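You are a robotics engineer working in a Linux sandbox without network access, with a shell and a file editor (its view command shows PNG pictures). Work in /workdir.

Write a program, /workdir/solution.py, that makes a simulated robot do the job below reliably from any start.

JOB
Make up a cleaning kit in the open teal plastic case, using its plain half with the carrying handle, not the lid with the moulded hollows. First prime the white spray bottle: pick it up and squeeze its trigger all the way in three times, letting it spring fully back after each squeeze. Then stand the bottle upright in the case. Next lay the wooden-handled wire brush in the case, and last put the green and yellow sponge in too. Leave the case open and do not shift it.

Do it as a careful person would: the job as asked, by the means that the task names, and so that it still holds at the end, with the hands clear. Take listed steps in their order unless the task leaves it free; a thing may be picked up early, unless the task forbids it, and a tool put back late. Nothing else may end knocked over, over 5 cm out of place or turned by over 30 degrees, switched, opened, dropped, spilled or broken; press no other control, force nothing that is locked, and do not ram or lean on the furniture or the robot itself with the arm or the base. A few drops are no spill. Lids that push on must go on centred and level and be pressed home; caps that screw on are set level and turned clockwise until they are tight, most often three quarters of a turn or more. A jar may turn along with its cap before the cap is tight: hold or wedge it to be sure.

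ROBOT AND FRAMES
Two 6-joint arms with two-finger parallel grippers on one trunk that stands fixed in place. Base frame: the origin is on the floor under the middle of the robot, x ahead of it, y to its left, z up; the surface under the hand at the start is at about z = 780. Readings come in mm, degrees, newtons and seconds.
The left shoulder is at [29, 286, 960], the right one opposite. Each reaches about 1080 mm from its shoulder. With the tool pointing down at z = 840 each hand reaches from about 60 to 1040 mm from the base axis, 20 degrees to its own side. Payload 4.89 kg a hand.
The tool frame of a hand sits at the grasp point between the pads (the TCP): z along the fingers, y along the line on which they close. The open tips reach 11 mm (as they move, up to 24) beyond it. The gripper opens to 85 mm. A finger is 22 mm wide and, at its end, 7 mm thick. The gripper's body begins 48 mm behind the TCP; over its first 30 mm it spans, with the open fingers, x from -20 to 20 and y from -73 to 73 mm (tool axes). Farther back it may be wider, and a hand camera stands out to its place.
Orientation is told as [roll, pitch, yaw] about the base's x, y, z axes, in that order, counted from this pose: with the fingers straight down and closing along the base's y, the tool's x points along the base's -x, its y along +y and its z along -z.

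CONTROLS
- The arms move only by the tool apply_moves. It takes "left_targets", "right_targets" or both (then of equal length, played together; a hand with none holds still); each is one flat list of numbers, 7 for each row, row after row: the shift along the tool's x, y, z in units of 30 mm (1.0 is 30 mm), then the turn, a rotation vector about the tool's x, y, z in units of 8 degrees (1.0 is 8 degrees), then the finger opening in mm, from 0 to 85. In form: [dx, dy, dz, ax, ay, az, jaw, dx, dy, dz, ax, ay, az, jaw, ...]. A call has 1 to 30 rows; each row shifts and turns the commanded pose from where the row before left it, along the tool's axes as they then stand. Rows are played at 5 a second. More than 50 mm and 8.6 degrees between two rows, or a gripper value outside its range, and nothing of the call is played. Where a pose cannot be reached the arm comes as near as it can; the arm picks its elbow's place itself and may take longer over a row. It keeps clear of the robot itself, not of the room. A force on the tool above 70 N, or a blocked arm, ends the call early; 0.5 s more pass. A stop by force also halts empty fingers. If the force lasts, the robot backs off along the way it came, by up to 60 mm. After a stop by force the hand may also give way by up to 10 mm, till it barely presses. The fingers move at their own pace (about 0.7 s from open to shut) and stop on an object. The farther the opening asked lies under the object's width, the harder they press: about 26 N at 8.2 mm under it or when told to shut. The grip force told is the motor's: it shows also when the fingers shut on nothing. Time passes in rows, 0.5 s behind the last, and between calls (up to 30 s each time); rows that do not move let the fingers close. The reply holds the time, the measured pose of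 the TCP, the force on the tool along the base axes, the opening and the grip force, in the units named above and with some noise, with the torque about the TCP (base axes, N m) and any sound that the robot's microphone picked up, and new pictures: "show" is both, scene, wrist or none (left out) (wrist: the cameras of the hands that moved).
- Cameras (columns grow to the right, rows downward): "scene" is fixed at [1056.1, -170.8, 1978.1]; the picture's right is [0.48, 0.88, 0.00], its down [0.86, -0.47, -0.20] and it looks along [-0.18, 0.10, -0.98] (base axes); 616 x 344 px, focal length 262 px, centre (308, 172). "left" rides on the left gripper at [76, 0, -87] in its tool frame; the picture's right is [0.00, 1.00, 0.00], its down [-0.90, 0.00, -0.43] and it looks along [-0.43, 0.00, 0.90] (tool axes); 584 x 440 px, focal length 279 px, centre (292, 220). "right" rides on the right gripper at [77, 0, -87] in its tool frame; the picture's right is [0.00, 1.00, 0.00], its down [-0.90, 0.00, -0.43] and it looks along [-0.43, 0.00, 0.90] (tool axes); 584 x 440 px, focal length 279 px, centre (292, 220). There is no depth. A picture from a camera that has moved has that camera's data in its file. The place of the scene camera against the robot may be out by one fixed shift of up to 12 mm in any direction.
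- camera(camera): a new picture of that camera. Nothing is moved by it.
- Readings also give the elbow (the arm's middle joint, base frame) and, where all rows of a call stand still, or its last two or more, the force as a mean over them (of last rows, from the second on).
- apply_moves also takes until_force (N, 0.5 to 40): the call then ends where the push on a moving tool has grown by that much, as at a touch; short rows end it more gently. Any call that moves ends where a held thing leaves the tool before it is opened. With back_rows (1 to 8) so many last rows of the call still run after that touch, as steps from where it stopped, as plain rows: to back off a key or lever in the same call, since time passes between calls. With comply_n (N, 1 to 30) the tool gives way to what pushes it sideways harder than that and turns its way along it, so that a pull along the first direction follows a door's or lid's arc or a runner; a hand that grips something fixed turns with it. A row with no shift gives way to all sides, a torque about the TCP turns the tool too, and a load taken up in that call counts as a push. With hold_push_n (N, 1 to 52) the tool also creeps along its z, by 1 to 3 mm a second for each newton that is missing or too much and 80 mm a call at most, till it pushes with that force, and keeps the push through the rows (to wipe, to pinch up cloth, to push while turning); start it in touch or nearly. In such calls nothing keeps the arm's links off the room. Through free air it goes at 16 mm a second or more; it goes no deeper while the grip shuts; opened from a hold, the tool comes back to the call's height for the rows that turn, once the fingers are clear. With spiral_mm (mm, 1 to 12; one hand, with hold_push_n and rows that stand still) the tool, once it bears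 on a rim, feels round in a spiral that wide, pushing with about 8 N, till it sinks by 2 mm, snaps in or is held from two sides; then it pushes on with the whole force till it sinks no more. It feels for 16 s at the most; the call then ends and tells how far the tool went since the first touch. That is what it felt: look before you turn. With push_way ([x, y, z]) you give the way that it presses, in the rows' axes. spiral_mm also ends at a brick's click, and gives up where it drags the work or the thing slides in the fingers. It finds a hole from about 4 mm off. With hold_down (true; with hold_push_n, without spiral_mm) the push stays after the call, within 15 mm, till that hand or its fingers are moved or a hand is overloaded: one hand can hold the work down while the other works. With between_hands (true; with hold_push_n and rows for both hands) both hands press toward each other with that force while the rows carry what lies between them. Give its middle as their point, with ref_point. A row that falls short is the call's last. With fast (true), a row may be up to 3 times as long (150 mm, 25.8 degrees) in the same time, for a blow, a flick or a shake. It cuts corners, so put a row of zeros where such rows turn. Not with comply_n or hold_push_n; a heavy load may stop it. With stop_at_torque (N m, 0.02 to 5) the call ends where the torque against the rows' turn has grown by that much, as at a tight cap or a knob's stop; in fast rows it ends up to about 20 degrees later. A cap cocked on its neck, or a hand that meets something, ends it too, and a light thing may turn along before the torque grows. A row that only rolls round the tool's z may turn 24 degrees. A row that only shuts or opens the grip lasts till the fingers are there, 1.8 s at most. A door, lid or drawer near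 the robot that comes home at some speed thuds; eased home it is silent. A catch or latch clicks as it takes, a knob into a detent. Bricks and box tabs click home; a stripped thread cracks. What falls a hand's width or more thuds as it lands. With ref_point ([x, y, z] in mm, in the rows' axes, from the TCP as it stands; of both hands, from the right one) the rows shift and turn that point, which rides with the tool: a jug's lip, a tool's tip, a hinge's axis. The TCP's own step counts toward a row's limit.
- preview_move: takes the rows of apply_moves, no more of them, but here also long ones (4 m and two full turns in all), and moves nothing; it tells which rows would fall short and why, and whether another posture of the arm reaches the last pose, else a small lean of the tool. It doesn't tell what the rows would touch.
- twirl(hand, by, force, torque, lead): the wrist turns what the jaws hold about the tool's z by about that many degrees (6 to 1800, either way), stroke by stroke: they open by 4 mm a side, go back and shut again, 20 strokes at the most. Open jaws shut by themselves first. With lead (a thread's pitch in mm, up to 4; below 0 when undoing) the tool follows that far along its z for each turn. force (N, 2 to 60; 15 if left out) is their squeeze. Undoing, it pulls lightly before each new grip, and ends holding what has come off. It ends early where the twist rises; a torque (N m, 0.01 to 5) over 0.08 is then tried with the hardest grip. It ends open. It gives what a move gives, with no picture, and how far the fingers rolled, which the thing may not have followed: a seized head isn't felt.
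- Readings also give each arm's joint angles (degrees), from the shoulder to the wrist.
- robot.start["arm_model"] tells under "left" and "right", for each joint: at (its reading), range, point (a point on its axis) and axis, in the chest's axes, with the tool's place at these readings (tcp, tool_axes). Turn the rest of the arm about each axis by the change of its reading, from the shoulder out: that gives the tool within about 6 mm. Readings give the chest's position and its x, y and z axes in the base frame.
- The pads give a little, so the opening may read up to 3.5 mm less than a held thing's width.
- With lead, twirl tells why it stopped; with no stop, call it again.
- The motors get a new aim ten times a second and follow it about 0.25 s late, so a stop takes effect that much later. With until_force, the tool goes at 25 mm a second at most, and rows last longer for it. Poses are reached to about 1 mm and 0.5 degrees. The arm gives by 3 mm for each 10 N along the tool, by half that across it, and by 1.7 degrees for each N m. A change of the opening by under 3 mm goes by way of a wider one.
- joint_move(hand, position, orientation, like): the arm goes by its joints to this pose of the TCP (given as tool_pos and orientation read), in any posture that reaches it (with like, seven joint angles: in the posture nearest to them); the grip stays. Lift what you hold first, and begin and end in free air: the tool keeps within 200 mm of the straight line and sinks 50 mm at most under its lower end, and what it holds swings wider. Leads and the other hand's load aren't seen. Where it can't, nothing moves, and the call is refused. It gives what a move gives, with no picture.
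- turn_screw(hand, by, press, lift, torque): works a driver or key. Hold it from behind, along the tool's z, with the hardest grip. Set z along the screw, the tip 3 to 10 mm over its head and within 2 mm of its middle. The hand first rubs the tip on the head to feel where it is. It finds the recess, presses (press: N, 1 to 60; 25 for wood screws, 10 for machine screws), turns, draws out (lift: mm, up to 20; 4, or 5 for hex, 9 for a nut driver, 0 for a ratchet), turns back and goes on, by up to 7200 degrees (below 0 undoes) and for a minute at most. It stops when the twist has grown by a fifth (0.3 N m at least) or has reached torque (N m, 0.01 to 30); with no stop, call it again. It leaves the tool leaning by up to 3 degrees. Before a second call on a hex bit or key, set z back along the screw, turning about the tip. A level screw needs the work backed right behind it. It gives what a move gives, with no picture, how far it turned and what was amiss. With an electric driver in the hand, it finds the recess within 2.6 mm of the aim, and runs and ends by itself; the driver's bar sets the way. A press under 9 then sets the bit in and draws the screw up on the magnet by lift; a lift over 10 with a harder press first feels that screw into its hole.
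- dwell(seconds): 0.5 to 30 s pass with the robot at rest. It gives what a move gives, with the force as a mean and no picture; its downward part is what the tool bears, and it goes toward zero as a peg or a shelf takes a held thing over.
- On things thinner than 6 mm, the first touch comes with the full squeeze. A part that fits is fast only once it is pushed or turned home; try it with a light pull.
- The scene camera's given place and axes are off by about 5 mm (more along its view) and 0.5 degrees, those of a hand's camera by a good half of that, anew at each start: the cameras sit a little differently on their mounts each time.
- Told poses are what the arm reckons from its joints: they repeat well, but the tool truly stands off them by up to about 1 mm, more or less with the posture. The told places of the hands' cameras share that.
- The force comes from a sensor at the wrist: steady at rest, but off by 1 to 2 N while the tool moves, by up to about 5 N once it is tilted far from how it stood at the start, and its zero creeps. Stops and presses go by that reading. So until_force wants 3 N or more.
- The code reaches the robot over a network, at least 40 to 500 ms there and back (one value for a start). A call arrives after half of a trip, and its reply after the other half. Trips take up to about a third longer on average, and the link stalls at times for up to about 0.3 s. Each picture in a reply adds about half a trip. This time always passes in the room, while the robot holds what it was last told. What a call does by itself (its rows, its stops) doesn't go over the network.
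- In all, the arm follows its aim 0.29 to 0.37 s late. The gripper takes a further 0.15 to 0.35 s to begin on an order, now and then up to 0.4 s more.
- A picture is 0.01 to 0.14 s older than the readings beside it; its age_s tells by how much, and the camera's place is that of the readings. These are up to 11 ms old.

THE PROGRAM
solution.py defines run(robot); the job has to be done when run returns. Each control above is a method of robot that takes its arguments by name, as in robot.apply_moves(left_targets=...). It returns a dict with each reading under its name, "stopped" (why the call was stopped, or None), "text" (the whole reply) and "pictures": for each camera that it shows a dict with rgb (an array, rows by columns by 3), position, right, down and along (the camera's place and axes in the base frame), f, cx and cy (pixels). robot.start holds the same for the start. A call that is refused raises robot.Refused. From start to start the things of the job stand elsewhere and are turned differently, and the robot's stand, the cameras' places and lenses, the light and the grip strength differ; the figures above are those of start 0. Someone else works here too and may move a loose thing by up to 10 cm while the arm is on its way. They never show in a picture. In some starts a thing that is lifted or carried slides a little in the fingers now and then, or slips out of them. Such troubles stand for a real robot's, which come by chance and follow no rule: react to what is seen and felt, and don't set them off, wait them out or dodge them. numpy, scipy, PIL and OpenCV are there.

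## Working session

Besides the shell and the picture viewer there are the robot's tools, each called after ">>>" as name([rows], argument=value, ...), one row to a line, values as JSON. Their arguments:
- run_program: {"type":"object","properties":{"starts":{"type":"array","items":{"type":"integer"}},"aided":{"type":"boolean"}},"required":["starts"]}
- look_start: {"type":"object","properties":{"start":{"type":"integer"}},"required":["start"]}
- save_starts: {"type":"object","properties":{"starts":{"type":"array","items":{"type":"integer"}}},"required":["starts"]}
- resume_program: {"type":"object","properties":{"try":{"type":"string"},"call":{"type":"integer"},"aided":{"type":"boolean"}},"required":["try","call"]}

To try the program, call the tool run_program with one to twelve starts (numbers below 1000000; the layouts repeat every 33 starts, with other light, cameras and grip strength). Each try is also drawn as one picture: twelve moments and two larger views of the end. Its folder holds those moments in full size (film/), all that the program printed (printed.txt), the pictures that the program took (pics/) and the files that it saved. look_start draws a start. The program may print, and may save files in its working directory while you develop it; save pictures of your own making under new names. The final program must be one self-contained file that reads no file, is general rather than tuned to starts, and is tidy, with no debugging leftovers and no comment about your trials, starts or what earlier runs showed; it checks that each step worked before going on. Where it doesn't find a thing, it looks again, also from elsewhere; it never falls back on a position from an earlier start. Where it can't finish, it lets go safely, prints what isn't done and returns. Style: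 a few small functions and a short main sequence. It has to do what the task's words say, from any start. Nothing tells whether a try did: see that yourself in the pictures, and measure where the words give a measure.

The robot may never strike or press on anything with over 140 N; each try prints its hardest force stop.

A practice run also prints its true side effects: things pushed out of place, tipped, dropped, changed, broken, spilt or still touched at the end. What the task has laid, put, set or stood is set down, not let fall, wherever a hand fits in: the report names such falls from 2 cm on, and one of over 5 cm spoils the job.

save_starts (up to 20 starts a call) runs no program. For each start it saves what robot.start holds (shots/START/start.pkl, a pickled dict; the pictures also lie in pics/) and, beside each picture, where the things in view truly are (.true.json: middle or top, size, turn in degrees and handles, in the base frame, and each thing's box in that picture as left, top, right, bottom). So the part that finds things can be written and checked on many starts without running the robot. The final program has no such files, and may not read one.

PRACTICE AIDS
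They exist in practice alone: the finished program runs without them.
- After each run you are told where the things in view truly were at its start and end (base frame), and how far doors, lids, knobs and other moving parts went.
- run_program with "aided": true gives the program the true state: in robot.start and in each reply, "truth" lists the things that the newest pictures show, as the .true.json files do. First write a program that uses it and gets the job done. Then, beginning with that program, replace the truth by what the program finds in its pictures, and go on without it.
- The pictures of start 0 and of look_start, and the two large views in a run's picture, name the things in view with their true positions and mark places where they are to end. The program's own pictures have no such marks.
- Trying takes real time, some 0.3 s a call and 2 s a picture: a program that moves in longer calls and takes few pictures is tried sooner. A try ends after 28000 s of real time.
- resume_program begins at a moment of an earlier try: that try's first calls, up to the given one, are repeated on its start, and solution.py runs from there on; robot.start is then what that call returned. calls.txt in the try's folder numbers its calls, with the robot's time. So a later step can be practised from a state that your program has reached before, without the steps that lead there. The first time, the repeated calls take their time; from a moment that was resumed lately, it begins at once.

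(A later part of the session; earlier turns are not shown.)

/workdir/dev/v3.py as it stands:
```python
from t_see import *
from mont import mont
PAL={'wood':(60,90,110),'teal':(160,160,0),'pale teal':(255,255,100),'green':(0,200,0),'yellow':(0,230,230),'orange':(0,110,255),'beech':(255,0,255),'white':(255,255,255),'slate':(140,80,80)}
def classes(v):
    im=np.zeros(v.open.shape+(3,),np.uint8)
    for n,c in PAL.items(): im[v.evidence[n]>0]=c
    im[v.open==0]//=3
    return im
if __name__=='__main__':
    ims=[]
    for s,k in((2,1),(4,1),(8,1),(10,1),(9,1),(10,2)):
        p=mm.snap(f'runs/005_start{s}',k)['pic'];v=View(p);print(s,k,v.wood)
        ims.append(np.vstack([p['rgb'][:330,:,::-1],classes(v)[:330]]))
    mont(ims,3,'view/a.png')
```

```bash
cd /workdir && cat src/d_plan* src/e_cell*
```

```text
# ---------------------------------------------------------------- reach and clearance

# Boxes (x0, x1, y0, y1, z0, z1) that the arms and what they carry have to keep off.
SOLIDS = {
    "bottle": [(-54, 54, -30, 30, 0, 150), (-44, 58, -18, 18, 150, 271)],
    "brush": [(-135, 135, -16, 16, 0, 40)],
    "sponge": [(-48, 48, -33, 33, 0, 32)],
    "tester": [(-152, 152, -102, 102, 0, 76)],
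    "case": [(-180, -155, -250, 0, 0, 72), (155, 180, -250, 0, 0, 72), (-180, 180, -250, -230, 0, 72),
             (-180, 180, -250, -212, 0, 60), (-60, 60, -290, -250, 0, 62), (132, 180, -128, 0, 0, 58),
             (-180, 180, -22, 20, 0, 73), (-180, 180, 20, 255, 0, 94),
             (-155, -100, 235, 275, 0, 128), (100, 155, 235, 275, 0, 128)],
}
FLOOR = np.array([0, -116, 8])          # the middle of the plain half's floor in the case's frame
HOVER = 90.0                            # the hand comes down on things from this far above
ROOMY = 20.0                            # more room than this counts no better
TIGHT = 4.0                             # less room than this is too little


def tool(hand_pose):
    """Tool frame for (x, y, z, heading, tilt)."""
    hand_pose = np.asarray(hand_pose, float)
    return frame(hand_pose[..., :3], hand_pose[..., 3], -hand_pose[..., 4]) * [-1, 1, -1, 1]


def shifted(pose, up=0, back=0):
    moved = pose.copy()
    moved[..., :3, 3] += np.array([0, 0, up]) - back * pose[..., :3, 2]
    return moved


def shoulder(hand):
    return np.array([60, 420 * SIDE[hand], 960.0])


def arm_plane(hand, pose):
    """The wrist's place, and the heading of the upright plane in which the arm bends."""
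    wrist = pose[..., :3, 3] - 242 * pose[..., :3, 2]
    span = wrist - shoulder(hand)
    swing = np.arcsin(134 / np.maximum(np.hypot(span[..., 0], span[..., 1]), 134))
    return wrist, heading(span) + SIDE[hand] * np.degrees(swing)


def hand_pose_of(hand, pose):
    """(x, y, z, heading, tilt) of a tool frame, with the heading that the wrist can roll to."""
    plane = arm_plane(hand, pose)[1]
    ahead = np.cross(pose[:3, 1], [0, 0, 1])
    tilt = np.degrees(np.arctan2(ahead @ pose[:3, 2], -pose[2, 2]))
    return np.r_[pose[:3, 3], plane + wrap(heading(ahead) - plane), tilt]


def moved_balls(pose, balls):
    centres = apply(pose, balls[:, :3])
    return np.concatenate([centres, np.broadcast_to(balls[:, 3:], centres.shape[:-1] + (1,))], -1)


def hand_balls(jaw):
    """Balls (x, y, z, radius) that cover the camera, the gripper's body and its fingers."""
    half, out = jaw / 2, 13 * (1 - (jaw / 85) ** 2)
    finger = [(x, half + 6, z + out, 8) for x in (-5, 5) for z in (3, -10, -23)]
    finger += [(x, half + 20, out - 45, 12) for x in (-4, 4)] + [(0, half / 2 + 41, -58, 12), (0, 56, -76, 14)]
    body = [(80, 0, -100, 24), (0, 0, -122, 44), (-42, 0, -100, 24), (0, 0, -80, 32), (0, 0, -180, 44)]
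    return np.array(body + finger + [(x, -y, z, r) for x, y, z, r in finger], float)


def thing_balls(name):
    """Balls that fill out a loose thing."""
    centres = np.vstack([grid(np.linspace(x0 + 13, x1 - 13, (x1 - x0) // 20), [y0 + 13, y1 - 13],
                              np.linspace(z0 + 13, z1 - 13, 1 + (z1 - z0) // 50))
                         for x0, x1, y0, y1, z0, z1 in SOLIDS[name]])
    return np.insert(centres, 3, 13, axis=1)


def arm_balls(hand, pose, jaw):
    """Balls that cover the arm at these tool frames, and its margin to its own limits and the bench."""
    wrist, plane = arm_plane(hand, pose)
    out, left = np.moveaxis(frame(yaw=plane)[..., :3, :2], -1, 0)
    link = np.cross(pose[..., :3, 2], left)
    link /= np.linalg.norm(link, axis=-1, keepdims=True)
    bend = wrist - 100 * link + 134 * SIDE[hand] * left
    span = bend - shoulder(hand)
    stretch = np.linalg.norm(span, axis=-1, keepdims=True)
    along = (stretch ** 2 + 425 ** 2 - 392 ** 2) / (2 * stretch)
    rise = np.sqrt(np.maximum(425 ** 2 - along ** 2, 0))
    elbow = shoulder(hand) + (along * span + rise * np.cross(span, left)) / stretch
    links = [wrist, wrist - 100 * link] + [bend + share * (elbow - bend) for share in (0, .2, .4, .6, .8, 1)]
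    links = np.insert(np.stack(links, -2), 3, 62, axis=-1)
    balls = np.concatenate([moved_balls(pose, hand_balls(jaw)), links], -2)
    roll = np.degrees(np.arccos(np.clip(-(pose[..., :3, 0] * link).sum(-1), -1, 1)))
    splay = np.degrees(np.arcsin(np.abs((pose[..., :3, 2] * left).sum(-1))))
    own_gap = (np.linalg.norm(balls[..., :2, :3] - bend[..., None, :], axis=-1) - balls[..., :2, 3]).min(-1) - 60
    height = np.where(balls[..., 3] > 20, balls[..., 2] - balls[..., 3] - BENCH - 15, ROOMY).min(-1)
    limits = [816 - stretch[..., 0], stretch[..., 0] - 300, 4 * (174 - roll), 4 * (68 - splay), own_gap, height]
    return balls, np.min(limits, 0)


def box_gap(points, low, high):
    beyond = np.maximum(low - points, points - high)
    return np.linalg.norm(np.maximum(beyond, 0), axis=-1) + np.minimum(beyond.max(-1), 0)


def clearance(balls, things):
    """The least gap between each set of balls and the things."""
    gap = np.full(balls.shape[:-1], ROOMY)
    for name, pose in things.items():
        boxes = np.array(SOLIDS[name], float)
        local = (balls[..., :3] - pose[:3, 3]) @ pose[:3, :3]
        margin = balls[..., 3:] + ROOMY
        near = ((local > boxes[:, ::2].min(0) - margin) & (local < boxes[:, 1::2].max(0) + margin)).all(-1)
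        gaps = np.min([box_gap(local[near], box[::2], box[1::2]) for box in boxes], 0) - balls[..., 3][near]
        gap[near] = np.minimum(gap[near], gaps)
    return gap.min(-1)


def room(hand, poses, jaw, things):
    """The margin that the arm has to everything at each of these tool frames."""
    balls, margin = arm_balls(hand, poses, jaw)
    near = margin > 0
    margin[near] = np.minimum(margin[near], clearance(balls[near], things))
    return margin


# ---------------------------------------------------------------- planning

def grasps(height, tilts, ahead=lambda tilt: 0):
    """Tool frames in a thing's frame: closing across it, the camera on either side."""
    return tool([(ahead(tilt), 0, height, turn, tilt * (-1 if turn else 1)) for tilt in tilts for turn in (0, 180)])


GRASPS = {"bottle": grasps(255, range(-70, 71, 10), lambda tilt: max(-3, -tilt / 4)),
          "brush": grasps(33, range(-40, 41, 10), lambda tilt: 20 - tilt / 10),
          "sponge": grasps(28, range(-40, 41, 10), lambda tilt: -tilt / 5)}
GRIP = {"bottle": (10, 24), "brush": (14, 29), "sponge": (44, 47)}      # opening asked, opening expected
OPENING = {"bottle": (70, 60), "brush": (50, 42), "sponge": (85, 72)}   # to take it, to let it go
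SKEWS = {"bottle": (0, -10, 10, -20, 20, -30, 30, -40, 40), "brush": (0,), "sponge": (0,)}
ORDER = ("bottle", "brush", "sponge")


def without(things, name):
    return {other: pose for other, pose in things.items() if other != name}


def working_room(hand, name, places, holds, things, jaw):
    """Margin for coming straight down to a thing at each place (rows) with each hold (columns)."""
    poses, others = places[:, None] @ holds, without(things, name)
    margin = room(hand, poses, jaw, others)
    for up in (HOVER, HOVER / 2):
        near = margin > 0
        margin[near] = np.minimum(margin[near], room(hand, shifted(poses[near], up), jaw, others))
    return margin


def berths(name, holds, things):
    """Places along either side of the case's floor, and the right arm's margin for each with each hold."""
    if name == "brush":
        spots = grid(range(-12, 13, 6), np.r_[-61:-26:6, 25:44:6], [0, -4, 4, -8, 8, 180, 176, 184, 172, 188])
    else:
        spots = grid(np.r_[-110:-29:10, 30:111:10], np.r_[-56:-25:10, 23:59:7], range(0, 360, 15))
    places = things["case"] @ frame(FLOOR + np.insert(spots[:, :2], 2, 0, axis=1), spots[:, 2])
    own = clearance(moved_balls(places, thing_balls(name)), without(things, name))
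    places, own = places[own > 0], own[own > 0]
    return places, np.minimum(working_room("right", name, places, holds, things, OPENING[name][1]), own[:, None])


def plan_berths(names, holds, things):
    """Places for the first of these things, with margins that allow for those that follow it."""
    places, margin = berths(names[0], holds, things)
    chance = np.random.default_rng(0)
    chosen = np.argsort(-np.minimum(margin.max(1, initial=-99), 14) + 3 * chance.random(len(margin)))[:300]
    places, margin = places[chosen], margin[chosen]
    stages, outlook = [(names[0], places)], np.full(len(places), ROOMY)
    for name, count in zip(names[1:], (150, 400) if len(names) > 2 else (1500,)):
        spots, fits = berths(name, GRASPS[name], without(things, names[0]))
        chosen = np.argsort(-np.minimum(fits, 14).ravel() + 6 * chance.random(fits.size))[:count]
        spot, hold = np.unravel_index(chosen, fits.shape)
        balls = np.concatenate([arm_balls("right", spots[spot] @ GRASPS[name][hold], OPENING[name][1])[0],
                                moved_balls(spots[spot], thing_balls(name))], 1)
        outlook = np.minimum(outlook[..., None], fits[spot, hold])
        for axis, (earlier, poses) in enumerate(stages):
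            gaps = np.array([clearance(balls, {earlier: pose}) for pose in poses])
            outlook = np.minimum(outlook, np.expand_dims(gaps, tuple(k for k in range(len(stages)) if k != axis)))
        stages.append((name, spots[spot]))
    outlook = outlook.max(tuple(range(1, outlook.ndim)), initial=-99)
    return places, np.minimum(margin, outlook[:, None] + 3)


# ---------------------------------------------------------------- the robot

class Trouble(Exception):
    """A step did not work out; the message says what was noticed."""


def route(waypoints, pace=1.0):
    """Tool frames, one for each row, along straight legs that start and end gently."""
    poses = [waypoints[0]]
    for start, end in zip(waypoints, waypoints[1:]):
        size = max(np.linalg.norm((end - start)[:3]) / 42, np.linalg.norm((end - start)[3:]) / 7)
        share = np.linspace(0, 1, 1 + int(np.ceil(1.5 * size / pace)))[1:, None]
        poses += list(start + share ** 2 * (3 - 2 * share) * (end - start))
    return tool(poses)


def detours(hand, start, goal):
    """Lists of waypoints from one hand pose to another: straight, over the top, or drawn in."""
    yield [start, goal]
    for height in max(start[2], goal[2], BENCH + 100) + np.array([0, 25, 50, 90, 150, 230, 320]):
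        ends = [np.r_[pose[:2], height, pose[3:]] for pose in (start, goal)]
        yield [start, *ends, goal]
        for x, y in ((650, 0), (550, 300), (700, 300), (650, 550)):
            middle = np.r_[x, SIDE[hand] * y, height, (start[3:] + goal[3:]) / 2]
            for before, after in product(([], ends[:1]), ([], ends[1:])):
                yield [start, *before, middle, *after, goal]


class Cell:
    """The robot and what it knows of its surroundings."""

    def __init__(self, robot):
        self.robot, self.readings = robot, dict(robot.start)
        pictures = robot.start["pictures"]
        self.wood = {camera: View(picture).wood for camera, picture in pictures.items()}
        self.camera_error = {hand: camera_error(pictures[hand], self.pose(hand)) for hand in SIDE}
        self.aim = {hand: self.pose(hand) for hand in SIDE}
        self.jaw = {hand: 85.0 for hand in SIDE}
        self.things = {}        # name: pose, of what stands on the bench or in the case
        self.loads = {}         # hand: (name, hold), of what is held
        self.overview = []      # the views of the last survey
        self.squeezes, self.packed = 0, []

    def pose(self, hand):
        return frame(self.readings[f"{hand}_tool_pos"], *self.readings[f"{hand}_orientation"][::-1]) * [-1, 1, -1, 1]

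    def width(self, hand):
        return self.readings[f"{hand}_grip_width"]

    def load_pose(self, hand):
        return self.pose(hand) @ np.linalg.inv(self.loads[hand][1])

    def arm(self, hand):
        return arm_balls(hand, self.pose(hand), self.width(hand))[0]

    def look(self, camera):
        """A new view, in which the robot's own arms count as unseen."""
        picture = dict(self.robot.camera(camera=camera)["pictures"][camera])
        if camera in SIDE:
            picture["position"] = picture["position"] - self.pose(camera)[:3, :3] @ self.camera_error[camera]
        view = View(picture, self.wood[camera])
        self.wood[camera] = view.wood
        for hand in SIDE:
            view.hide(self.arm(hand))
        return view

    def play(self, hand, poses, jaws, **options):
        """Send the hand through these tool frames. Tells whether it was stopped on the way."""
        steps = np.linalg.inv([self.aim[hand], *poses[:-1]]) @ poses
        turns = Rotation.from_matrix(steps[:, :3, :3]).as_rotvec(degrees=True)
        rows = np.c_[steps[:, :3, 3] / 30, turns / 8, np.broadcast_to(jaws, len(steps))]
        self.jaw[hand] = rows[-1, -1]
        for first in range(0, len(rows), 30):
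            part = rows[first:first + 30]
            self.readings.update(self.robot.apply_moves(**{f"{hand}_targets": part.ravel().tolist()}, **options))
            self.aim[hand] = poses[first + len(part) - 1]
            missed = np.abs(self.pose(hand) - self.aim[hand])
            stopped = bool(self.readings["stopped"]) or missed[:3, 3].max() > 6 or missed[:3, :3].max() > .06
            if stopped:
                self.aim[hand] = self.pose(hand)
            self.check_loads()
            if stopped:
                return True
        return False

    def check_loads(self):
        for hand, (name, _) in list(self.loads.items()):
            if self.readings[f"{hand}_grasp_force"] < 2:
                del self.loads[hand]
                raise Trouble(f"the {name} is no longer between the fingers")

    def grip(self, hand, jaw):
        self.play(hand, self.aim[hand][None], jaw)

    def follow(self, hand, waypoints, jaw=None):
        poses = route(waypoints, .7 if hand in self.loads else 1)
        if self.play(hand, poses, self.jaw[hand] if jaw is None else jaw):
            raise Trouble(f"the {hand} arm did not get where it was sent ({self.readings['stopped']})")

    def go(self, hand, goal):
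        """Move straight to a tool frame."""
        self.follow(hand, [hand_pose_of(hand, pose) for pose in (self.aim[hand], goal)])

    def feel(self, hand, goal):
        """Move straight and slowly towards a tool frame. Tells whether something was touched."""
        poses = route([hand_pose_of(hand, pose) for pose in (self.aim[hand], goal)], .25)
        return self.play(hand, poses, self.jaw[hand], until_force=4)

    def way_room(self, hand, poses, jaw):
        """The least margin of the arm and its load along a way."""
        other = "left" if hand == "right" else "right"
        things = dict(self.things)
        if other in self.loads:
            things[self.loads[other][0]] = self.load_pose(other)
        balls, margin = arm_balls(hand, poses, jaw)
        if hand in self.loads:
            name, hold = self.loads[hand]
            load = moved_balls(poses @ np.linalg.inv(hold), thing_balls(name))
            margin = np.minimum(margin, (load[..., 2] - load[..., 3]).min(-1) - BENCH)
            balls = np.concatenate([balls, load], 1)
        balls, mate = balls.reshape(-1, 4), self.arm(other)
        apart = cdist(balls[:, :3], mate[:, :3]) - balls[:, 3:] - mate[:, 3]
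        return min(margin.min(), clearance(balls, things), apart.min())

    def travel(self, hand, goal, jaw=None):
        """Move to a tool frame by a short way that keeps clear of everything."""
        start, end = hand_pose_of(hand, self.aim[hand]), hand_pose_of(hand, goal)
        widest = max(self.width(hand), jaw or 0)
        enough = min(self.way_room(hand, tool([start, end]), widest), 18) - 1
        best, most = None, -np.inf
        for way in sorted(detours(hand, start, end), key=lambda way: np.linalg.norm(np.diff(way, axis=0), axis=1).sum()):
            margin = self.way_room(hand, route(way, .6), widest)
            if margin > most:
                best, most = way, margin
            if most >= enough:
                break
        if most < min(enough, 0):
            raise Trouble(f"no clear way for the {hand} arm")
        self.follow(hand, best, jaw)

    def park(self, hand):
        self.travel(hand, tool((430, 480 * SIDE[hand], 1200, 0, 0)), 85)
```

```bash
cd /workdir && cat src/f_steps* && cat dev/wrap.py build.sh dev/lg.sh && ls . dev
```

```text
# ---------------------------------------------------------------- finding things

LOOKOUTS = [((560, 220, 1300, -5, 12), (620, -260, 1300, 5, 12)),
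            ((690, 170, 1270, -25, 25), (700, -380, 1270, 25, 20)),
            ((450, 330, 1270, 15, 5), (520, -150, 1300, 30, 5))]
SURE = .25              # the share of a shape that has to agree with the pictures


def find(name, views):
    """Look for a thing all over the bench."""
    spacing = 10 if name in ORDER else 25
    spots = grid(np.arange(300, 1350, spacing), np.arange(-800, 700, spacing), [BENCH])
    pose, evidence, area = search(LOOKS[name], views, np.eye(4), spots)
    if area < 150 or evidence < SURE * area:
        return None
    return refine(LOOKS[name], pose, views, steps=(2, 1))[0]


def survey(cell, names):
    """Find these things, looking from other places for any that do not show."""
    missing, cell.overview = list(names), []
    for lookouts in LOOKOUTS:
        for hand, lookout in zip(SIDE, lookouts):
            cell.travel(hand, tool(lookout), 85)
        cell.overview += [cell.look(camera) for camera in ("left", "right", "scene")]
        for name in missing[:]:
            pose = find(name, cell.overview)
            if pose is not None:
                cell.things[name] = pose
                missing.remove(name)
        if not missing:
            return
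    raise Trouble(f"cannot see the {' or the '.join(missing)}")


def measure(cell, name, views):
    """Correct a thing's pose from close by."""
    pose, evidence, area = refine(LOOKS[name], cell.things[name], views)
    if area < 500 or evidence < SURE * area:
        raise Trouble(f"the {name} is not where it was expected")
    cell.things[name] = pose


def measure_hold(cell, hand, views):
    """Correct for how a thing has slid or swung between the pads."""
    name = cell.loads[hand][0]
    between_pads = np.eye(6)[[0, 2, 4]]
    pose, evidence, area = refine(LOOKS[name], cell.load_pose(hand), views, between_pads, (4, 2, 1, .5))
    if area < 500 or evidence < SURE * area:
        raise Trouble(f"the {name} does not sit in the hand as expected")
    cell.loads[hand] = name, np.linalg.inv(pose) @ cell.pose(hand)


def free_places(cell, name, spots, yaws):
    """Those of these places for a thing where the bench is bare."""
    places = frame(np.insert(spots, 2, BENCH, axis=1)[:, None], yaws).reshape(-1, 4, 4)
    x0, x1, y0, y1 = SOLIDS[name][0][:4]
    ground = apply(places, grid(np.linspace(x0 - 25, x1 + 25, 11), np.linspace(y0 - 25, y1 + 25, 5), [0]))
    bare = (np.max([view.sample("wood", ground) for view in cell.overview], 0) > 0).mean(-1) > .85
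    return places[bare & (clearance(moved_balls(places, thing_balls(name)), without(cell.things, name)) >= ROOMY)]


# ---------------------------------------------------------------- handling things

def pick_up(cell, hand, name, hold, skew=0):
    """Take a thing after a last look at it. Closing the fingers turns a skewed one square."""
    others = "left" if hand == "right" else "right"
    cell.park(others)
    cell.travel(hand, shifted(cell.things[name] @ frame(yaw=skew) @ hold, HOVER), OPENING[name][0])
    expected = cell.things[name]
    measure(cell, name, [cell.look(hand)])
    if np.abs(apply(cell.things[name] - expected, thing_balls(name)[:, :3])).max() > 25:
        raise Trouble(f"the {name} has been moved")
    grasp = cell.things[name] @ frame(yaw=skew) @ hold
    cell.go(hand, shifted(grasp, HOVER))
    if cell.feel(hand, grasp):
        raise Trouble(f"the fingers met something on the way down to the {name}")
    cell.grip(hand, GRIP[name][0])
    if abs(cell.width(hand) - GRIP[name][1]) > 5:
        raise Trouble(f"the fingers did not close properly on the {name}")
    cell.loads[hand] = name, hold
    del cell.things[name]
    cell.go(hand, shifted(grasp, 35))
    measure_hold(cell, hand, [cell.look(hand)])
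    if cell.loads[hand][1][2, 3] > hold[2, 3] + 10:
        raise Trouble(f"the {name} has slid down to the fingertips")


def set_down(cell, hand, place):
    """Lower the load until it rests at this place, let go, and see that it stays."""
    name, hold = cell.loads[hand]
    goal = place @ hold
    touched = cell.feel(hand, shifted(goal, -15))
    if not touched or cell.pose(hand)[2, 3] > goal[2, 3] + 12:
        raise Trouble(f"the {name} did not come to rest at the expected height")
    del cell.loads[hand]
    cell.things[name] = place
    cell.grip(hand, OPENING[name][1])
    cell.go(hand, shifted(goal, HOVER))
    measure(cell, name, [cell.look(hand)])


def bring_round(cell, name, holds, fitness):
    """Stand a thing at a free place where the right hand can take it with one of these holds."""
    things, jaw, skews = cell.things, OPENING[name][0], np.array(SKEWS[name])
    places = free_places(cell, name, grid(range(520, 801, 40), range(-240, 201, 40)), np.arange(0, 360, 20))
    if not len(places):
        raise Trouble(f"no free place to set the {name} down on")
    onward = np.minimum(working_room("right", name, places, holds, things, jaw) - 8, fitness).max(1) + 8
    plans = []
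    for hand in SIDE:
        taking = working_room(hand, name, things[name] @ frame(yaw=skews), GRASPS[name], things, jaw)
        taking -= np.abs(skews)[:, None] / 4
        margin = np.minimum(working_room(hand, name, places, GRASPS[name], things, jaw), onward[:, None])
        effort = np.linalg.norm((places - things[name])[:, :3], axis=1) @ [.5, 0, 0, .003]
        merit = margin + np.minimum(taking.max(0), 14) - effort[:, None] + GRASPS[name][:, 2, 2] * -1
        merit[np.minimum(margin, taking.max(0)) < TIGHT] -= 100 - 5 * np.minimum(margin, taking.max(0))[np.minimum(margin, taking.max(0)) < TIGHT]
        place, hold = np.unravel_index(merit.argmax(), merit.shape)
        plans.append((merit.max(), hand, GRASPS[name][hold], skews[taking[:, hold].argmax()], places[place]))
    merit, hand, hold, skew, place = max(plans, key=lambda plan: plan[0])
    if merit < -130:
        raise Trouble(f"neither hand can get at the {name}")
    pick_up(cell, hand, name, hold, skew)
    cell.travel(hand, shifted(place @ cell.loads[hand][1], 35))
    measure_hold(cell, hand, [cell.look(hand)])
    set_down(cell, hand, place)


def fetch(cell, name):
    """Get a thing into the right hand, held in a way that suits the case."""
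    holds = GRASPS[name][GRASPS[name][:, 0, 2] > -.01] if name == "bottle" else GRASPS[name]
    fitness = plan_berths(ORDER[ORDER.index(name):], holds, cell.things)[1].max(0)
    for last_chance in (False, True):
        taking = working_room("right", name, cell.things[name][None], holds, cell.things, OPENING[name][0])[0]
        merit = np.minimum(fitness, taking) + (fitness + taking) / 20
        if last_chance or merit.max() > min(fitness.max() - 1, 8):
            break
        bring_round(cell, name, holds, fitness)
    if merit.max() < 0:
        raise Trouble(f"no room to put the {name} into the case")
    pick_up(cell, "right", name, holds[merit.argmax()])


def pinch_frame(ahead, back=0):
    """The left hand's frame in the bottle's, with the collar and the trigger between its pads."""
    return shifted(tool((ahead, 0, 202, -90, 85)), back=back)


def priming_place(cell):
    """A place just above the bench where both hands get at the bottle and the nozzle points away."""
    hold = cell.loads["right"][1]
    places = free_places(cell, "bottle", grid(range(500, 861, 30), range(-240, 241, 30)), np.arange(-40, 71, 10))
    places = np.concatenate([shifted(places, up) for up in (40, 110, 180)])
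    if not len(places):
        raise Trouble("no free place to prime the bottle at")
    margins = [room("left", places @ pinch_frame(16, back), 85, cell.things) for back in (0, 60, 120)]
    margin = np.min([room("right", places @ hold, GRIP["bottle"][1], cell.things), *margins], 0)
    off_centre = np.linalg.norm(places[:, :3, 3] - [650, -60, BENCH], axis=1) + 3 * np.abs(heading(places[:, :3, 0]) - 20)
    return places[(margin - places[:, 2, 3] / 10 - off_centre / 50).argmax()]


def squeeze(cell):
    """Pinch the trigger home against the collar, keeping the rear pad still, and let it spring back."""
    bottle = cell.load_pose("right")
    stroke = np.array([bottle @ pinch_frame(ahead, back) for ahead, back in ((15, 7), (13, 8), (11, 9), (9.5, 10))])
    cell.play("left", stroke[[0, 0, 1, 1, 2, 2, 3, 3, 3, 3]], [63, 63, 59, 59, 55, 55, 50, 50, 35, 35])
    cell.grip("left", 35)
    width = cell.width("left")
    cell.squeezes += 44 < width < 56
    cell.play("left", stroke[[3, 2, 2, 1, 1, 0, 0, 0]], [55, 55, 59, 59, 63, 63, 76, 76])
    if not 44 < width < 56 or cell.width("left") < 73:
        raise Trouble("the trigger did not go all the way in and out")


def prime(cell):
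    cell.travel("right", priming_place(cell) @ cell.loads["right"][1])
    cell.travel("left", cell.load_pose("right") @ pinch_frame(16, 120), 85)
    while cell.squeezes < 3:
        measure_hold(cell, "right", [cell.look("left")])
        if cell.feel("left", cell.load_pose("right") @ pinch_frame(16, 6)):
            raise Trouble("the left hand met something on its way to the trigger")
        squeeze(cell)
        cell.grip("left", 85)
        cell.go("left", shifted(cell.aim["left"], back=114))
    measure_hold(cell, "right", [cell.look("left")])
    cell.park("left")


def stow(cell, name):
    """Set the thing in the right hand down in the case, leaving room for those that follow."""
    hold = cell.loads["right"][1]
    places, margin = plan_berths(ORDER[ORDER.index(name):], hold[None], cell.things)
    if margin.max(initial=-1) < 0:
        raise Trouble(f"no room in the case for the {name} as it is held")
    place = places[margin.argmax()]
    cell.travel("right", shifted(place @ hold, HOVER))
    measure_hold(cell, "right", [cell.look("right")])
    cell.go("right", shifted(place @ cell.loads["right"][1], HOVER))
    set_down(cell, "right", place)
    cell.packed.append(name)


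def inspect_case(cell):
    """Look down into the case with the empty right hand."""
    middle = apply(cell.things["case"], [FLOOR])[0]
    bearing = heading(middle - shoulder("right"))
    away = frame(yaw=bearing)[:2, 0]
    poses = tool([(*(middle[:2] - gap * away), 1170, bearing, gap / 10) for gap in range(80, 481, 40)])
    cell.travel("right", poses[np.argmax(room("right", poses, 85, cell.things) >= ROOMY)], 85)
    measure(cell, "case", [cell.look("right")])


def recover(cell):
    """After a mishap, set down what is still held and draw both hands clear."""
    for hand in SIDE:
        cell.grip(hand, cell.jaw[hand])
    if hand_pose_of("left", cell.pose("left"))[4] > 78:
        cell.grip("left", 85)
        cell.go("left", shifted(cell.aim["left"], back=110))
        cell.park("left")
    for hand, (name, hold) in list(cell.loads.items()):
        here = cell.load_pose(hand)
        place = frame((*here[:2, 3], BENCH), heading(here[:3, 0]))
        if clearance(moved_balls(place, thing_balls(name)), cell.things) < 0:
            raise Trouble("no place")
        cell.feel(hand, shifted(place @ hold, -15))
        del cell.loads[hand]
        cell.things[name] = place
    for hand in SIDE:
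        if cell.jaw[hand] < 85:
            cell.grip(hand, min(cell.width(hand) + 20, 85))
            cell.go(hand, shifted(cell.aim[hand], 70))


def run(robot):
    cell = Cell(robot)
    for attempt in range(5):
        try:
            if attempt:
                recover(cell)
            survey(cell, [name for name in LOOKS if name not in cell.packed])
            inspect_case(cell)
            for name in ORDER[len(cell.packed):]:
                fetch(cell, name)
                if name == "bottle" and cell.squeezes < 3:
                    prime(cell)
                stow(cell, name)
            inspect_case(cell)
            cell.park("right")
            return
        except Trouble as trouble:
            print(trouble)
            if "cannot see" in str(trouble) or "no place" in str(trouble):
                return


# ======== dev only
import pickle, time, sys
sys.path.insert(0, '/workdir/dev')
_log = open('log.txt', 'w')
def LOG(*a): print(*a, file=_log, flush=True)
def _unit(az): return np.array([np.cos(np.radians(az)), np.sin(np.radians(az)), 0])
def _tposes(things):
    T={t['name']:t for t in things or []};o={}
    if 'spray bottle' in T:
        t=T['spray bottle'];a=t['yaw']+180;o['bottle']=frame(np.array(t['centre'])-3.5*_unit(a)-[0,0,135],a),t.get('tilt')
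    if 'wire brush' in T:
        t=T['wire brush'];o['brush']=frame(np.array(t['centre'])-[0,0,20],t['yaw']),t.get('tilt')
    if 'sponge' in T:
        t=T['sponge'];c=np.array(t['corners']);e=c[0]-c[1]+c[3]-c[2];f=c[1]-c[2]+c[0]-c[3]
        if np.hypot(*f[:2])>np.hypot(*e[:2]):e=f
        o['sponge']=frame(np.array(t['centre'])-[0,0,16],heading(e)),t.get('tilt')
    if 'tool case' in T:
        t=T['tool case'];o['case']=frame(np.array(t['centre'])+151*_unit(t['yaw']+90)-[0,0,36],t['yaw']),t.get('tilt')
    return o
_S = {'n': 0, 'truth': {}, 'calls': 0}
def _err(name, P):
    if name not in _S['truth']: return ''
    T, tilt = _S['truth'][name];c = frame([0,0,{'bottle':135,'brush':20,'sponge':16}.get(name,0)])
    E = np.linalg.inv(T @ c) @ P @ c; y = heading(E[:3, 0])
    if name == 'sponge': y = wrap(2*y)/2
    return f'ERR {E[:3,3].round(1)} yaw {y:.1f} pitch {-np.degrees(np.arcsin(P[2,0])):.1f} truetilt {tilt}'
class _Robot:
    def __init__(s, r): s.r, s.start, s.Refused = r, r.start, r.Refused
    def camera(s, camera):
        r = s.r.camera(camera=camera); _S['calls'] += 1; _S['truth'] = {**_S['truth'], **_tposes(r.get('truth'))}; _S['raw'] = r.get('truth')
        _S['pic'] = r['pictures'][camera]
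        return r
    def apply_moves(s, **k):
        r = s.r.apply_moves(**k); _S['calls'] += 1; _S['truth'] = {}; h = 'left' if 'left_targets' in k else 'right'
        P = frame(r[h+'_tool_pos'], *r[h+'_orientation'][::-1]) * [-1, 1, -1, 1]
        snd = [l for l in r['text'].split('\n') if 'heard' in l]
        LOG(f"   #{_S['calls']} t{r['time']} {h[0]} n{len(k[h+'_targets'])//7}{'g' if 'until_force' in k else ''} {hand_pose_of(h,P).round(0).astype(int).tolist()} F{r[h+'_contact_force']} w{r['left_grip_width']}/{r['right_grip_width']} g{r[h+'_grasp_force']}", r['stopped'] or '', *snd)
        return r
    def __getattr__(s, n): return getattr(s.r, n)
_look = Cell.look
def _look2(self, camera):
    v = _look(self, camera); _S['n'] += 1
    pickle.dump({'pic': {**_S['pic'], 'position': v.position}, 'truth': _S['raw'], 'cam': camera, 'open': v.open, 'wood': v.wood, 'things': dict(self.things), 'loads': {h: (l[0], self.load_pose(h)) for h, l in self.loads.items()}, 'tools': {h: self.pose(h) for h in SIDE}}, open(f"snap_{_S['n']:03d}_{camera}.pkl", 'wb'))
    LOG(f"   #{_S['calls']} snap {_S['n']} {camera}")
    return v
Cell.look = _look2
_refine = refine
def refine(parts, pose, views, *a, **k):
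    r = _refine(parts, pose, views, *a, **k)
    if k.get('steps') != (12, 6, 3):
        name = [n for n in LOOKS if LOOKS[n] is parts]; name = name[0] if name else '?'
        D = np.linalg.inv(pose) @ r[0]
        LOG(f'  fit {name} q{r[1]/max(r[2],1):.2f} a{r[2]:.0f} at {r[0][:3,3].round(0)} {heading(r[0][:3,0]):.0f} moved {D[:3,3].round(1)} {heading(D[:3,0]):.1f}', _err(name, r[0]))
    return r
def _trace(f):
    def g(*a, **k):
        t = time.process_time()
        LOG(f.__name__, *[x for x in a if isinstance(x, (str, int, np.integer))])
        try: r = f(*a, **k)
        except Trouble as e: LOG('TROUBLE in', f.__name__, e); raise
        if f.__name__ == 'plan_berths': LOG(f'  margin {r[1].max(initial=-99):.1f} cpu {time.process_time()-t:.1f}')
        return r
    return g
for _n in 'survey pick_up set_down bring_round fetch squeeze prime stow inspect_case plan_berths recover'.split():
    if _n in globals(): globals()[_n] = _trace(globals()[_n])
_run = run
def run(robot):
    _run(_Robot(robot))
#!/bin/sh
cd /workdir; cat src/a_head.py src/b_shapes.py src/c_see.py src/d_plan.py src/e_cell.py src/f_steps.py > solution.py
[ "$1" = dev ] && cat dev/wrap.py >> solution.py
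python3 -c "import solution" && wc -l solution.py
#!/bin/sh
# condensed log
grep -v -E "TROUBLE in (fetch|stow|bring_round|prime)|^plan_berths|snap .* scene" /workdir/runs/$1/log.txt | sed -e 's/stopped in row \([0-9]*\) ([a-z]* hand): the force on the tool.*got/TOUCH r\1/' -e 's/stopped in row \([0-9]*\) ([a-z]* hand): the held thing left.*one/LEFT r\1/' -e 's/truetilt/tt/' -e 's/  */ /g' -e 's/\. / /g' -e 's/, /,/g' | cut -c1-170
.:
build.sh
dev
log.txt
pics
runs
shots
solution.py
src
start0
view

dev:
calpics.pkl
coll.py
d_plan_old.py
e1.py
e2.py
e3.py
e4.py
holds.py
kin.py
lg.sh
lib0.py
models.py
mont.py
reach.py
rect.py
scat.py
snaps.py
summ.py
sv.py
t_cal.py
t_cal2.py
t_dims.py
t_dims2.py
t_dims3.py
t_fit.py
t_plan.py
t_r.py
t_see.py
t_see2.py
v1.py
v2.py
v3.py
v4.py
wrap.py
```

```bash
cd /workdir && cat dev/coll.py dev/t_fit.py dev/t_dims3.py dev/holds.py dev/sv.py dev/lib0.py dev/e4.py; ls runs; ls runs/010*
```

```text
import glob,pickle,json
from t_see import *
src=open('/workdir/dev/wrap.py').read();exec(src[src.index('def _unit'):src.index('_S = {')])
def collect(pats):
    for pat in pats:
        for f in sorted(glob.glob(f'/workdir/runs/{pat}/snap*')):
            s=pickle.load(open(f,'rb'))
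            if 'open' not in s or not s['truth']:continue
            v=View(s['pic'],s['wood']);v.open=s['open'];v.rgb=s['pic']['rgb'];v.f=f;v.s=s
            yield v,_tposes(s['truth'])
def tone_of(v):
    rgb = cv2.GaussianBlur(v.rgb.astype(np.float32), (0, 0), .8) + 3
    tone = np.dstack([np.log(rgb[..., :2] / rgb[..., 1:]), rgb.max(2)]);return (tone - [*v.wood[:2], 0]) / [1, 1, v.wood[2]]
tposes=_tposes

def shots():
    for s in range(40):
        st=pickle.load(open(f'/workdir/shots/{s}/start.pkl','rb'))
        for c in('left','right'):
            v=View(st['pictures'][c]);v.rgb=st['pictures'][c]['rgb'];fingermask(v,st['pictures'][c]);v.s={'loads':{},'cam':c};v.f=f'{s}{c}'
            yield v,tposes(json.load(open(f'/workdir/shots/{s}/pics/000_{c}.true.json'))['things'])
from coll import *
import sys
name=sys.argv[1]
for v,T in collect(sys.argv[2:]):
    if v.s['cam']=='scene' or name not in T:continue
    P,t=T[name]
    if v.s['loads']:
        if name=='bottle' and v.s['cam']=='left' and 'right' in v.s['loads']:
            Q,e,a=refine(LOOKS[name][:5],P@frame([4,0,-4]),[v],np.eye(6)[[0,2,4]],(4,2,1,.5));D=np.linalg.inv(P@frame([0,0,135]))@Q@frame([0,0,135])
            print(v.f[14:-4],'HELD',D[:3,3].round(1),'pitch %.1f'%-np.degrees(np.arcsin(Q[2,0])),t,'q%.2f'%(e/a),a)
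        continue
    if t or np.linalg.norm(v.position-P[:3,3])>430:continue
    Q,e,a=refine(LOOKS[name],P@frame([4,-4,0],3),[v]);D=np.linalg.inv(P)@Q
    print(v.f[14:-4],D[:2,3].round(1),heading(D[:3,0]).round(1),'q%.2f'%(e/max(a,1)),a)
from coll import *
import sys
name=sys.argv[1];keep={'brush':('beech','dark'),'bottle':('orange','white','label')}[name]
V=[]
for v,T in collect(['007*','010*']):
    if v.s['cam']=='scene' or name not in T or T[name][1]!=0 or v.s['loads']:continue
    if np.linalg.norm(v.position-T[name][0][:3,3])>600 or v.match(LOOKS[name],T[name][0])[1]<3000:continue
    v.evidence={c:v.evidence[c] for c in keep};V.append((v,T[name][0]))
print(len(V))
def opt(f,q,steps=(2,1)):
    q=np.array(q,float);w=[1/v.match(f(q),P)[1] for v,P in V];sc=lambda q:sum(v.match(f(q),P)[0]*k for (v,P),k in zip(V,w))/len(V)
    best=sc(q);print(best)
    for st in steps:
        for it in range(5):
            b0=best
            for i in range(len(q)):
                for d in(st,-st):
                    r=q.copy();r[i]+=d;x=sc(r)
                    if x>best+2e-4:best,q=x,r
            if b0==best:break
    print(name,q.astype(int).tolist(),best)
    E=np.array([(lambda D:[*D[:2,3],heading(D[:3,0])])(np.linalg.inv(P)@refine(f(q),P@frame([4,-4,0],3),[v])[0]) for v,P in V]);print(E.mean(0).round(1),E.std(0).round(1),abs(E).max(0).round(1))
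if name=='brush':opt(lambda q:[("beech", block(q[0],q[1],-q[2],q[2],q[3],q[4],min(12,q[2]))),("beech", block(q[5],q[0]+12,-q[6],q[6],q[7],q[8],min(9,q[6]))),("dark", block(8, 126, -10, 10, 2, 20))],[-3,133,14,25,35,-133,10,28,36])
else:opt(lambda q:[("orange", rings((q[0],q[2],q[2]), (q[1],q[2],q[2]))),
               ("orange", rings((q[1], 11, 11), (238, 11, 11))),
               ("orange", slab(6, (32, 246), (41, 246), (47, 219), (38, 219))),
               ("orange", slab(6, (47, 219), (38, 219), (38, 199), (44, 199))),
               ("orange", block(q[3],q[4],-q[5],q[5],q[6],q[7])),
               ("white", slab(q[8], (q[9],q[10]), (q[11],q[12]), (q[13],q[14]), (q[3],q[15]), (q[3], q[16]), (q[17],q[18]))),
               ("white", rings((178, 13.5, 13.5), (205, 13.5, 13.5))),
               ("white", rings((150, q[19],q[20]), (178, 14, 14))),
               ("white", rings((88, q[21],q[22]), (105, q[23],q[24]), (150, q[19],q[20]))),
               ("label", rings((0, q[25],q[26]), (88, q[21],q[22])))],[205,225,16.5,45,58,8,250,266,12,-42,228,-35,261,-25,267,270,248,-36,225,26,19,53,29,51,27,52,28])
import sys,glob,pickle,numpy as np
sys.path.insert(0,'/workdir');sys.path.insert(0,'/workdir/dev')
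N={'bottle':'spray bottle','brush':'wire brush','sponge':'sponge'};H={'bottle':135,'brush':20,'sponge':16}
for r in sys.argv[1:]:
    print('==',r)
    for f in sorted(glob.glob(f'/workdir/runs/{r}/snap*')):
        s=pickle.load(open(f,'rb'))
        for h,(n,P) in s['loads'].items():
            T={t['name']:t for t in s['truth']}.get(N[n])
            if not T: print(f[-13:-4],n,'unseen');continue
            tl=s['tools'][h];a=np.radians(T.get('yaw',np.degrees(np.arctan2(P[1,0],P[0,0])))+(180 if n=='bottle' else 0));d=np.array(T['centre'])-tl[:3,3]
            print(f.split('snap_')[1][:5],h[0],n,'centre-tcp x %.0f y %.0f z %.0f'%(d[0]*np.cos(a)+d[1]*np.sin(a),-d[0]*np.sin(a)+d[1]*np.cos(a),d[2]),'tilt',T.get('tilt'),'tooltilt %.0f'%np.degrees(np.arccos(-tl[2,2])),'z %.0f'%tl[2,3])
import sys,glob,pickle,cv2,numpy as np
sys.path.insert(0,'/workdir/dev')
from v3 import *
ims=[]
for a in sys.argv[1:]:
    r,k=a.split(':');c=k.endswith('c');k=int(k.rstrip('c'))
    s=mm.snap(f'/workdir/runs/{r}',k);v=View(s['pic'],s['wood']);v.open=s['open']
    for im in [s['pic']['rgb'][...,::-1].copy()]+([classes(v)] if c else []):
        if s['cam']!='scene':im=im[::-1,::-1].copy()
        cv2.putText(im,a,(5,20),0,.6,(0,255,255),2);ims.append(im)
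mont(ims,3 if len(ims) in(3,5,6,9) else 4 if len(ims)>6 else 2,'/workdir/view/a.png')
import numpy as np, pickle, time, os
from scipy.spatial.transform import Rotation as Rot
R0=np.diag([-1.,1,-1])
def ori2R(o): return Rot.from_euler('xyz',o,degrees=True).as_matrix()@R0
def R2ori(R): return Rot.from_matrix(R@R0).as_euler('xyz',degrees=True)
def toolR(az,tilt,roll=0):
    return Rot.from_euler('yz',[-tilt,az],degrees=True).as_matrix()@R0@Rot.from_euler('z',roll,degrees=True).as_matrix()
def unit(az): return np.array([np.cos(np.radians(az)),np.sin(np.radians(az)),0])
class Bot:
    def __init__(s,robot):
        s.r=robot;s.st=robot.start;s.jaw={h:min(85,s.st[h+'_grip_width']) for h in('left','right')};s.n=0
    def pose(s,h): return np.array(s.st[h+'_tool_pos']),ori2R(s.st[h+'_orientation'])
    def upd(s,r):
        s.st={**s.st,**r};return r
    def move(s,h,p,R=None,jaw=None,step=45,turn=8,**kw):
        p0,Ra=s.pose(h);p=np.array(p,float)
        if R is None:R=Ra
        if jaw is not None:s.jaw[h]=jaw
        rv=Rot.from_matrix(Ra.T@R).as_rotvec(degrees=True)
        n=int(max(1,np.ceil(np.linalg.norm(p-p0)/step),np.ceil(np.linalg.norm(rv)/turn)))
        rows=[]
        for k in range(n):
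            Rk=Ra@Rot.from_rotvec(rv*k/n,degrees=True).as_matrix()
            rows.append([*(Rk.T@(p-p0)/n/30),*(rv/n/8),s.jaw[h]])
        for k in range(0,n,30):
            r=s.upd(s.r.apply_moves(**{h+'_targets':[float(v) for x in rows[k:k+30] for v in x]},**kw))
            if r['stopped']:print('STOP',r['stopped']);break
        p1,R1=s.pose(h)
        print(h,'t',r['time'],'err',(p1-p).round(1),round(np.degrees(Rot.from_matrix(R1.T@R).magnitude()),1),'F',r[h+'_contact_force'],'T',r[h+'_wrist_torque'],'w',r[h+'_grip_width'],r[h+'_grasp_force'],'q',r[h+'_joint angles'])
        return r
    def grip(s,h,w,n=1):
        s.jaw[h]=w
        r=s.upd(s.r.apply_moves(**{h+'_targets':[0,0,0,0,0,0,w]*n}))
        print(h,'grip',w,'t',r['time'],'F',r[h+'_contact_force'],'T',r[h+'_wrist_torque'],'w',r[h+'_grip_width'],r[h+'_grasp_force'],r['stopped'])
        return r
    def snap(s,c,name=None):
        r=s.r.camera(camera=c);s.n+=1
        pickle.dump({'pic':r['pictures'][c],'truth':r.get('truth'),'cam':c},open(f'snap_{s.n:03d}_{name or c}.pkl','wb'))
        return r
def truth(r): return {t['name']:t for t in r['truth']}
def run(robot):
    b=Bot(robot)
    def tr(c='left'):
        r=b.snap(c)
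        for t in r['truth']:
            if 'spray bottle'==t['name']:print('   ',t['centre'],t['yaw'],t['tilt'])
    p,R=b.pose('left')
    b.grip('left',45);b.grip('left',10);tr()
    for k in range(3):
        for z in (8,20,35):
            b.move('left',p+[0,0,z],R,step=12);tr()
        b.move('left',p+[0,0,-3],R,step=5,until_force=3)
        b.grip('left',45);b.move('left',p,R);b.grip('left',10);tr()
003_start0
004_start0
005_start0
005_start1
005_start10
005_start11
005_start2
005_start3
005_start4
005_start5
005_start6
005_start7
005_start8
005_start9
006_start0
007_start0
007_start1
007_start2
007_start3
008_start2
009_start2
010_start2
010_start3
010_start4
010_start5
010_start6
010_start7
runs/010_start2:
calls.txt
film
film.png
log.txt
pics
printed.txt
snap_001_left.pkl
snap_002_right.pkl
snap_003_scene.pkl
snap_004_right.pkl
snap_005_left.pkl
snap_006_left.pkl
snap_007_left.pkl
snap_008_left.pkl
snap_009_right.pkl
snap_010_right.pkl
snap_011_left.pkl
snap_012_right.pkl
snap_013_scene.pkl
snap_014_right.pkl
snap_015_right.pkl
snap_016_right.pkl
snap_017_left.pkl
snap_018_left.pkl
snap_019_left.pkl
snap_020_left.pkl
snap_021_left.pkl
snap_022_right.pkl
snap_023_scene.pkl
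snap_024_right.pkl
snap_025_right.pkl
snap_026_right.pkl
snap_027_right.pkl
snap_028_left.pkl
snap_029_right.pkl
snap_030_scene.pkl
snap_031_right.pkl
snap_032_right.pkl
snap_033_right.pkl
snap_034_right.pkl
snap_035_right.pkl
snap_036_left.pkl
snap_037_left.pkl
snap_038_left.pkl
snap_039_left.pkl
snap_040_right.pkl
snap_041_right.pkl
snap_042_right.pkl
snap_043_right.pkl
snap_044_right.pkl
snap_045_right.pkl
snap_046_right.pkl
snap_047_right.pkl
snap_048_right.pkl
solution.py

runs/010_start3:
calls.txt
film
film.png
log.txt
pics
printed.txt
snap_001_left.pkl
snap_002_right.pkl
snap_003_scene.pkl
snap_004_right.pkl
snap_005_right.pkl
snap_006_right.pkl
snap_007_left.pkl
snap_008_left.pkl
snap_009_left.pkl
snap_010_left.pkl
snap_011_right.pkl
snap_012_right.pkl
snap_013_right.pkl
snap_014_right.pkl
solution.py

runs/010_start4:
calls.txt
film
film.png
log.txt
pics
printed.txt
snap_001_left.pkl
snap_002_right.pkl
snap_003_scene.pkl
snap_004_right.pkl
snap_005_right.pkl
snap_006_right.pkl
snap_007_left.pkl
snap_008_left.pkl
snap_009_left.pkl
snap_010_right.pkl
snap_011_scene.pkl
snap_012_right.pkl
snap_013_right.pkl
snap_014_left.pkl
snap_015_right.pkl
snap_016_scene.pkl
snap_017_right.pkl
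snap_018_right.pkl
snap_019_right.pkl
snap_020_left.pkl
snap_021_left.pkl
snap_022_left.pkl
snap_023_right.pkl
solution.py

runs/010_start5:
calls.txt
film
film.png
log.txt
pics
printed.txt
snap_001_left.pkl
snap_002_right.pkl
snap_003_scene.pkl
snap_004_left.pkl
snap_005_right.pkl
snap_006_scene.pkl
snap_007_left.pkl
snap_008_right.pkl
snap_009_scene.pkl
solution.py

runs/010_start6:
calls.txt
film
film.png
log.txt
pics
printed.txt
snap_001_left.pkl
snap_002_right.pkl
snap_003_scene.pkl
snap_004_right.pkl
snap_005_right.pkl
snap_006_right.pkl
snap_007_left.pkl
snap_008_left.pkl
snap_009_left.pkl
snap_010_left.pkl
snap_011_right.pkl
snap_012_right.pkl
snap_013_left.pkl
snap_014_left.pkl
snap_015_left.pkl
snap_016_left.pkl
snap_017_right.pkl
snap_018_right.pkl
snap_019_left.pkl
snap_020_right.pkl
snap_021_scene.pkl
snap_022_right.pkl
snap_023_right.pkl
snap_024_left.pkl
snap_025_right.pkl
snap_026_scene.pkl
snap_027_right.pkl
snap_028_right.pkl
snap_029_right.pkl
snap_030_right.pkl
snap_031_right.pkl
snap_032_right.pkl
snap_033_right.pkl
snap_034_left.pkl
snap_035_right.pkl
snap_036_scene.pkl
snap_037_right.pkl
snap_038_left.pkl
snap_039_right.pkl
snap_040_scene.pkl
snap_041_right.pkl
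solution.py

runs/010_start7:
calls.txt
film
film.png
log.txt
pics
printed.txt
snap_001_left.pkl
snap_002_right.pkl
snap_003_scene.pkl
snap_004_right.pkl
snap_005_right.pkl
snap_006_right.pkl
snap_007_right.pkl
snap_008_right.pkl
snap_009_right.pkl
snap_010_right.pkl
snap_011_left.pkl
snap_012_left.pkl
snap_013_left.pkl
snap_014_left.pkl
snap_015_right.pkl
snap_016_left.pkl
snap_017_right.pkl
snap_018_scene.pkl
snap_019_right.pkl
snap_020_right.pkl
snap_021_right.pkl
snap_022_right.pkl
snap_023_right.pkl
snap_024_right.pkl
snap_025_right.pkl
snap_026_right.pkl
snap_027_left.pkl
snap_028_right.pkl
snap_029_scene.pkl
snap_030_right.pkl
snap_031_right.pkl
snap_032_left.pkl
snap_033_right.pkl
snap_034_scene.pkl
snap_035_right.pkl
snap_036_right.pkl
snap_037_left.pkl
snap_038_right.pkl
snap_039_scene.pkl
snap_040_right.pkl
snap_041_right.pkl
snap_042_right.pkl
snap_043_right.pkl
snap_044_right.pkl
snap_045_right.pkl
solution.py
```

```bash
cd /workdir && python3 dev/sv.py 010_start2:36 010_start2:36c 010_start6:13 010_start3:7 010_start7:11 && (cd dev; python3 t_fit.py bottle '010*' | grep HELD)
```

```text
010_start2/snap_017_left HELD [-0.3 -0.   3. ] pitch 4.6 2 q0.56 7440.0
010_start2/snap_018_left HELD [-2.3  0.   2.9] pitch 4.6 1 q0.56 7413.0
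010_start2/snap_019_left HELD [-1.6 -0.   2.6] pitch 3.8 1 q0.55 7383.0
010_start2/snap_020_left HELD [-1.3 -0.   1.8] pitch 3.1 0 q0.54 7509.0
010_start3/snap_007_left HELD [-2.   0.   0.7] pitch 0.0 2 q0.58 6966.0
010_start3/snap_008_left HELD [-2.6 -0.   1.4] pitch 0.0 3 q0.62 7074.0
010_start3/snap_009_left HELD [-2.8 -0.   0.9] pitch -0.8 3 q0.61 7188.0
010_start3/snap_010_left HELD [-2.6  0.   1.1] pitch -1.5 4 q0.60 7107.0
010_start4/snap_007_left HELD [-3.2  0.   2.9] pitch 9.2 6 q0.63 7881.0
010_start4/snap_008_left HELD [-1.7  0.   2.4] pitch 5.4 3 q0.62 7701.0
010_start4/snap_020_left HELD [-3.5 -0.   3.8] pitch 10.0 7 q0.61 7698.0
010_start4/snap_021_left HELD [-2.6  0.   2.8] pitch 6.9 4 q0.59 7461.0
010_start4/snap_022_left HELD [-3.1 -0.   3.3] pitch 5.4 2 q0.59 7632.0
010_start6/snap_007_left HELD [-4.  -0.   3.3] pitch 2.3 0 q0.62 7800.0
010_start6/snap_008_left HELD [-2.7  0.   3. ] pitch 1.5 0 q0.60 7467.0
010_start6/snap_009_left HELD [-3.5  0.   3.3] pitch 2.3 0 q0.59 7356.0
010_start6/snap_010_left HELD [-2.2  0.   3. ] pitch 1.5 0 q0.61 7452.0
010_start7/snap_011_left HELD [-1.7 -0.   2.8] pitch 3.1 1 q0.65 7755.0
010_start7/snap_012_left HELD [-0.9 -0.   2.2] pitch 0.8 1 q0.64 7704.0
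010_start7/snap_013_left HELD [-1.8  0.   1.1] pitch -0.8 3 q0.63 7878.0
010_start7/snap_014_left HELD [-1.   0.   1.4] pitch -2.3 4 q0.64 7878.0
```

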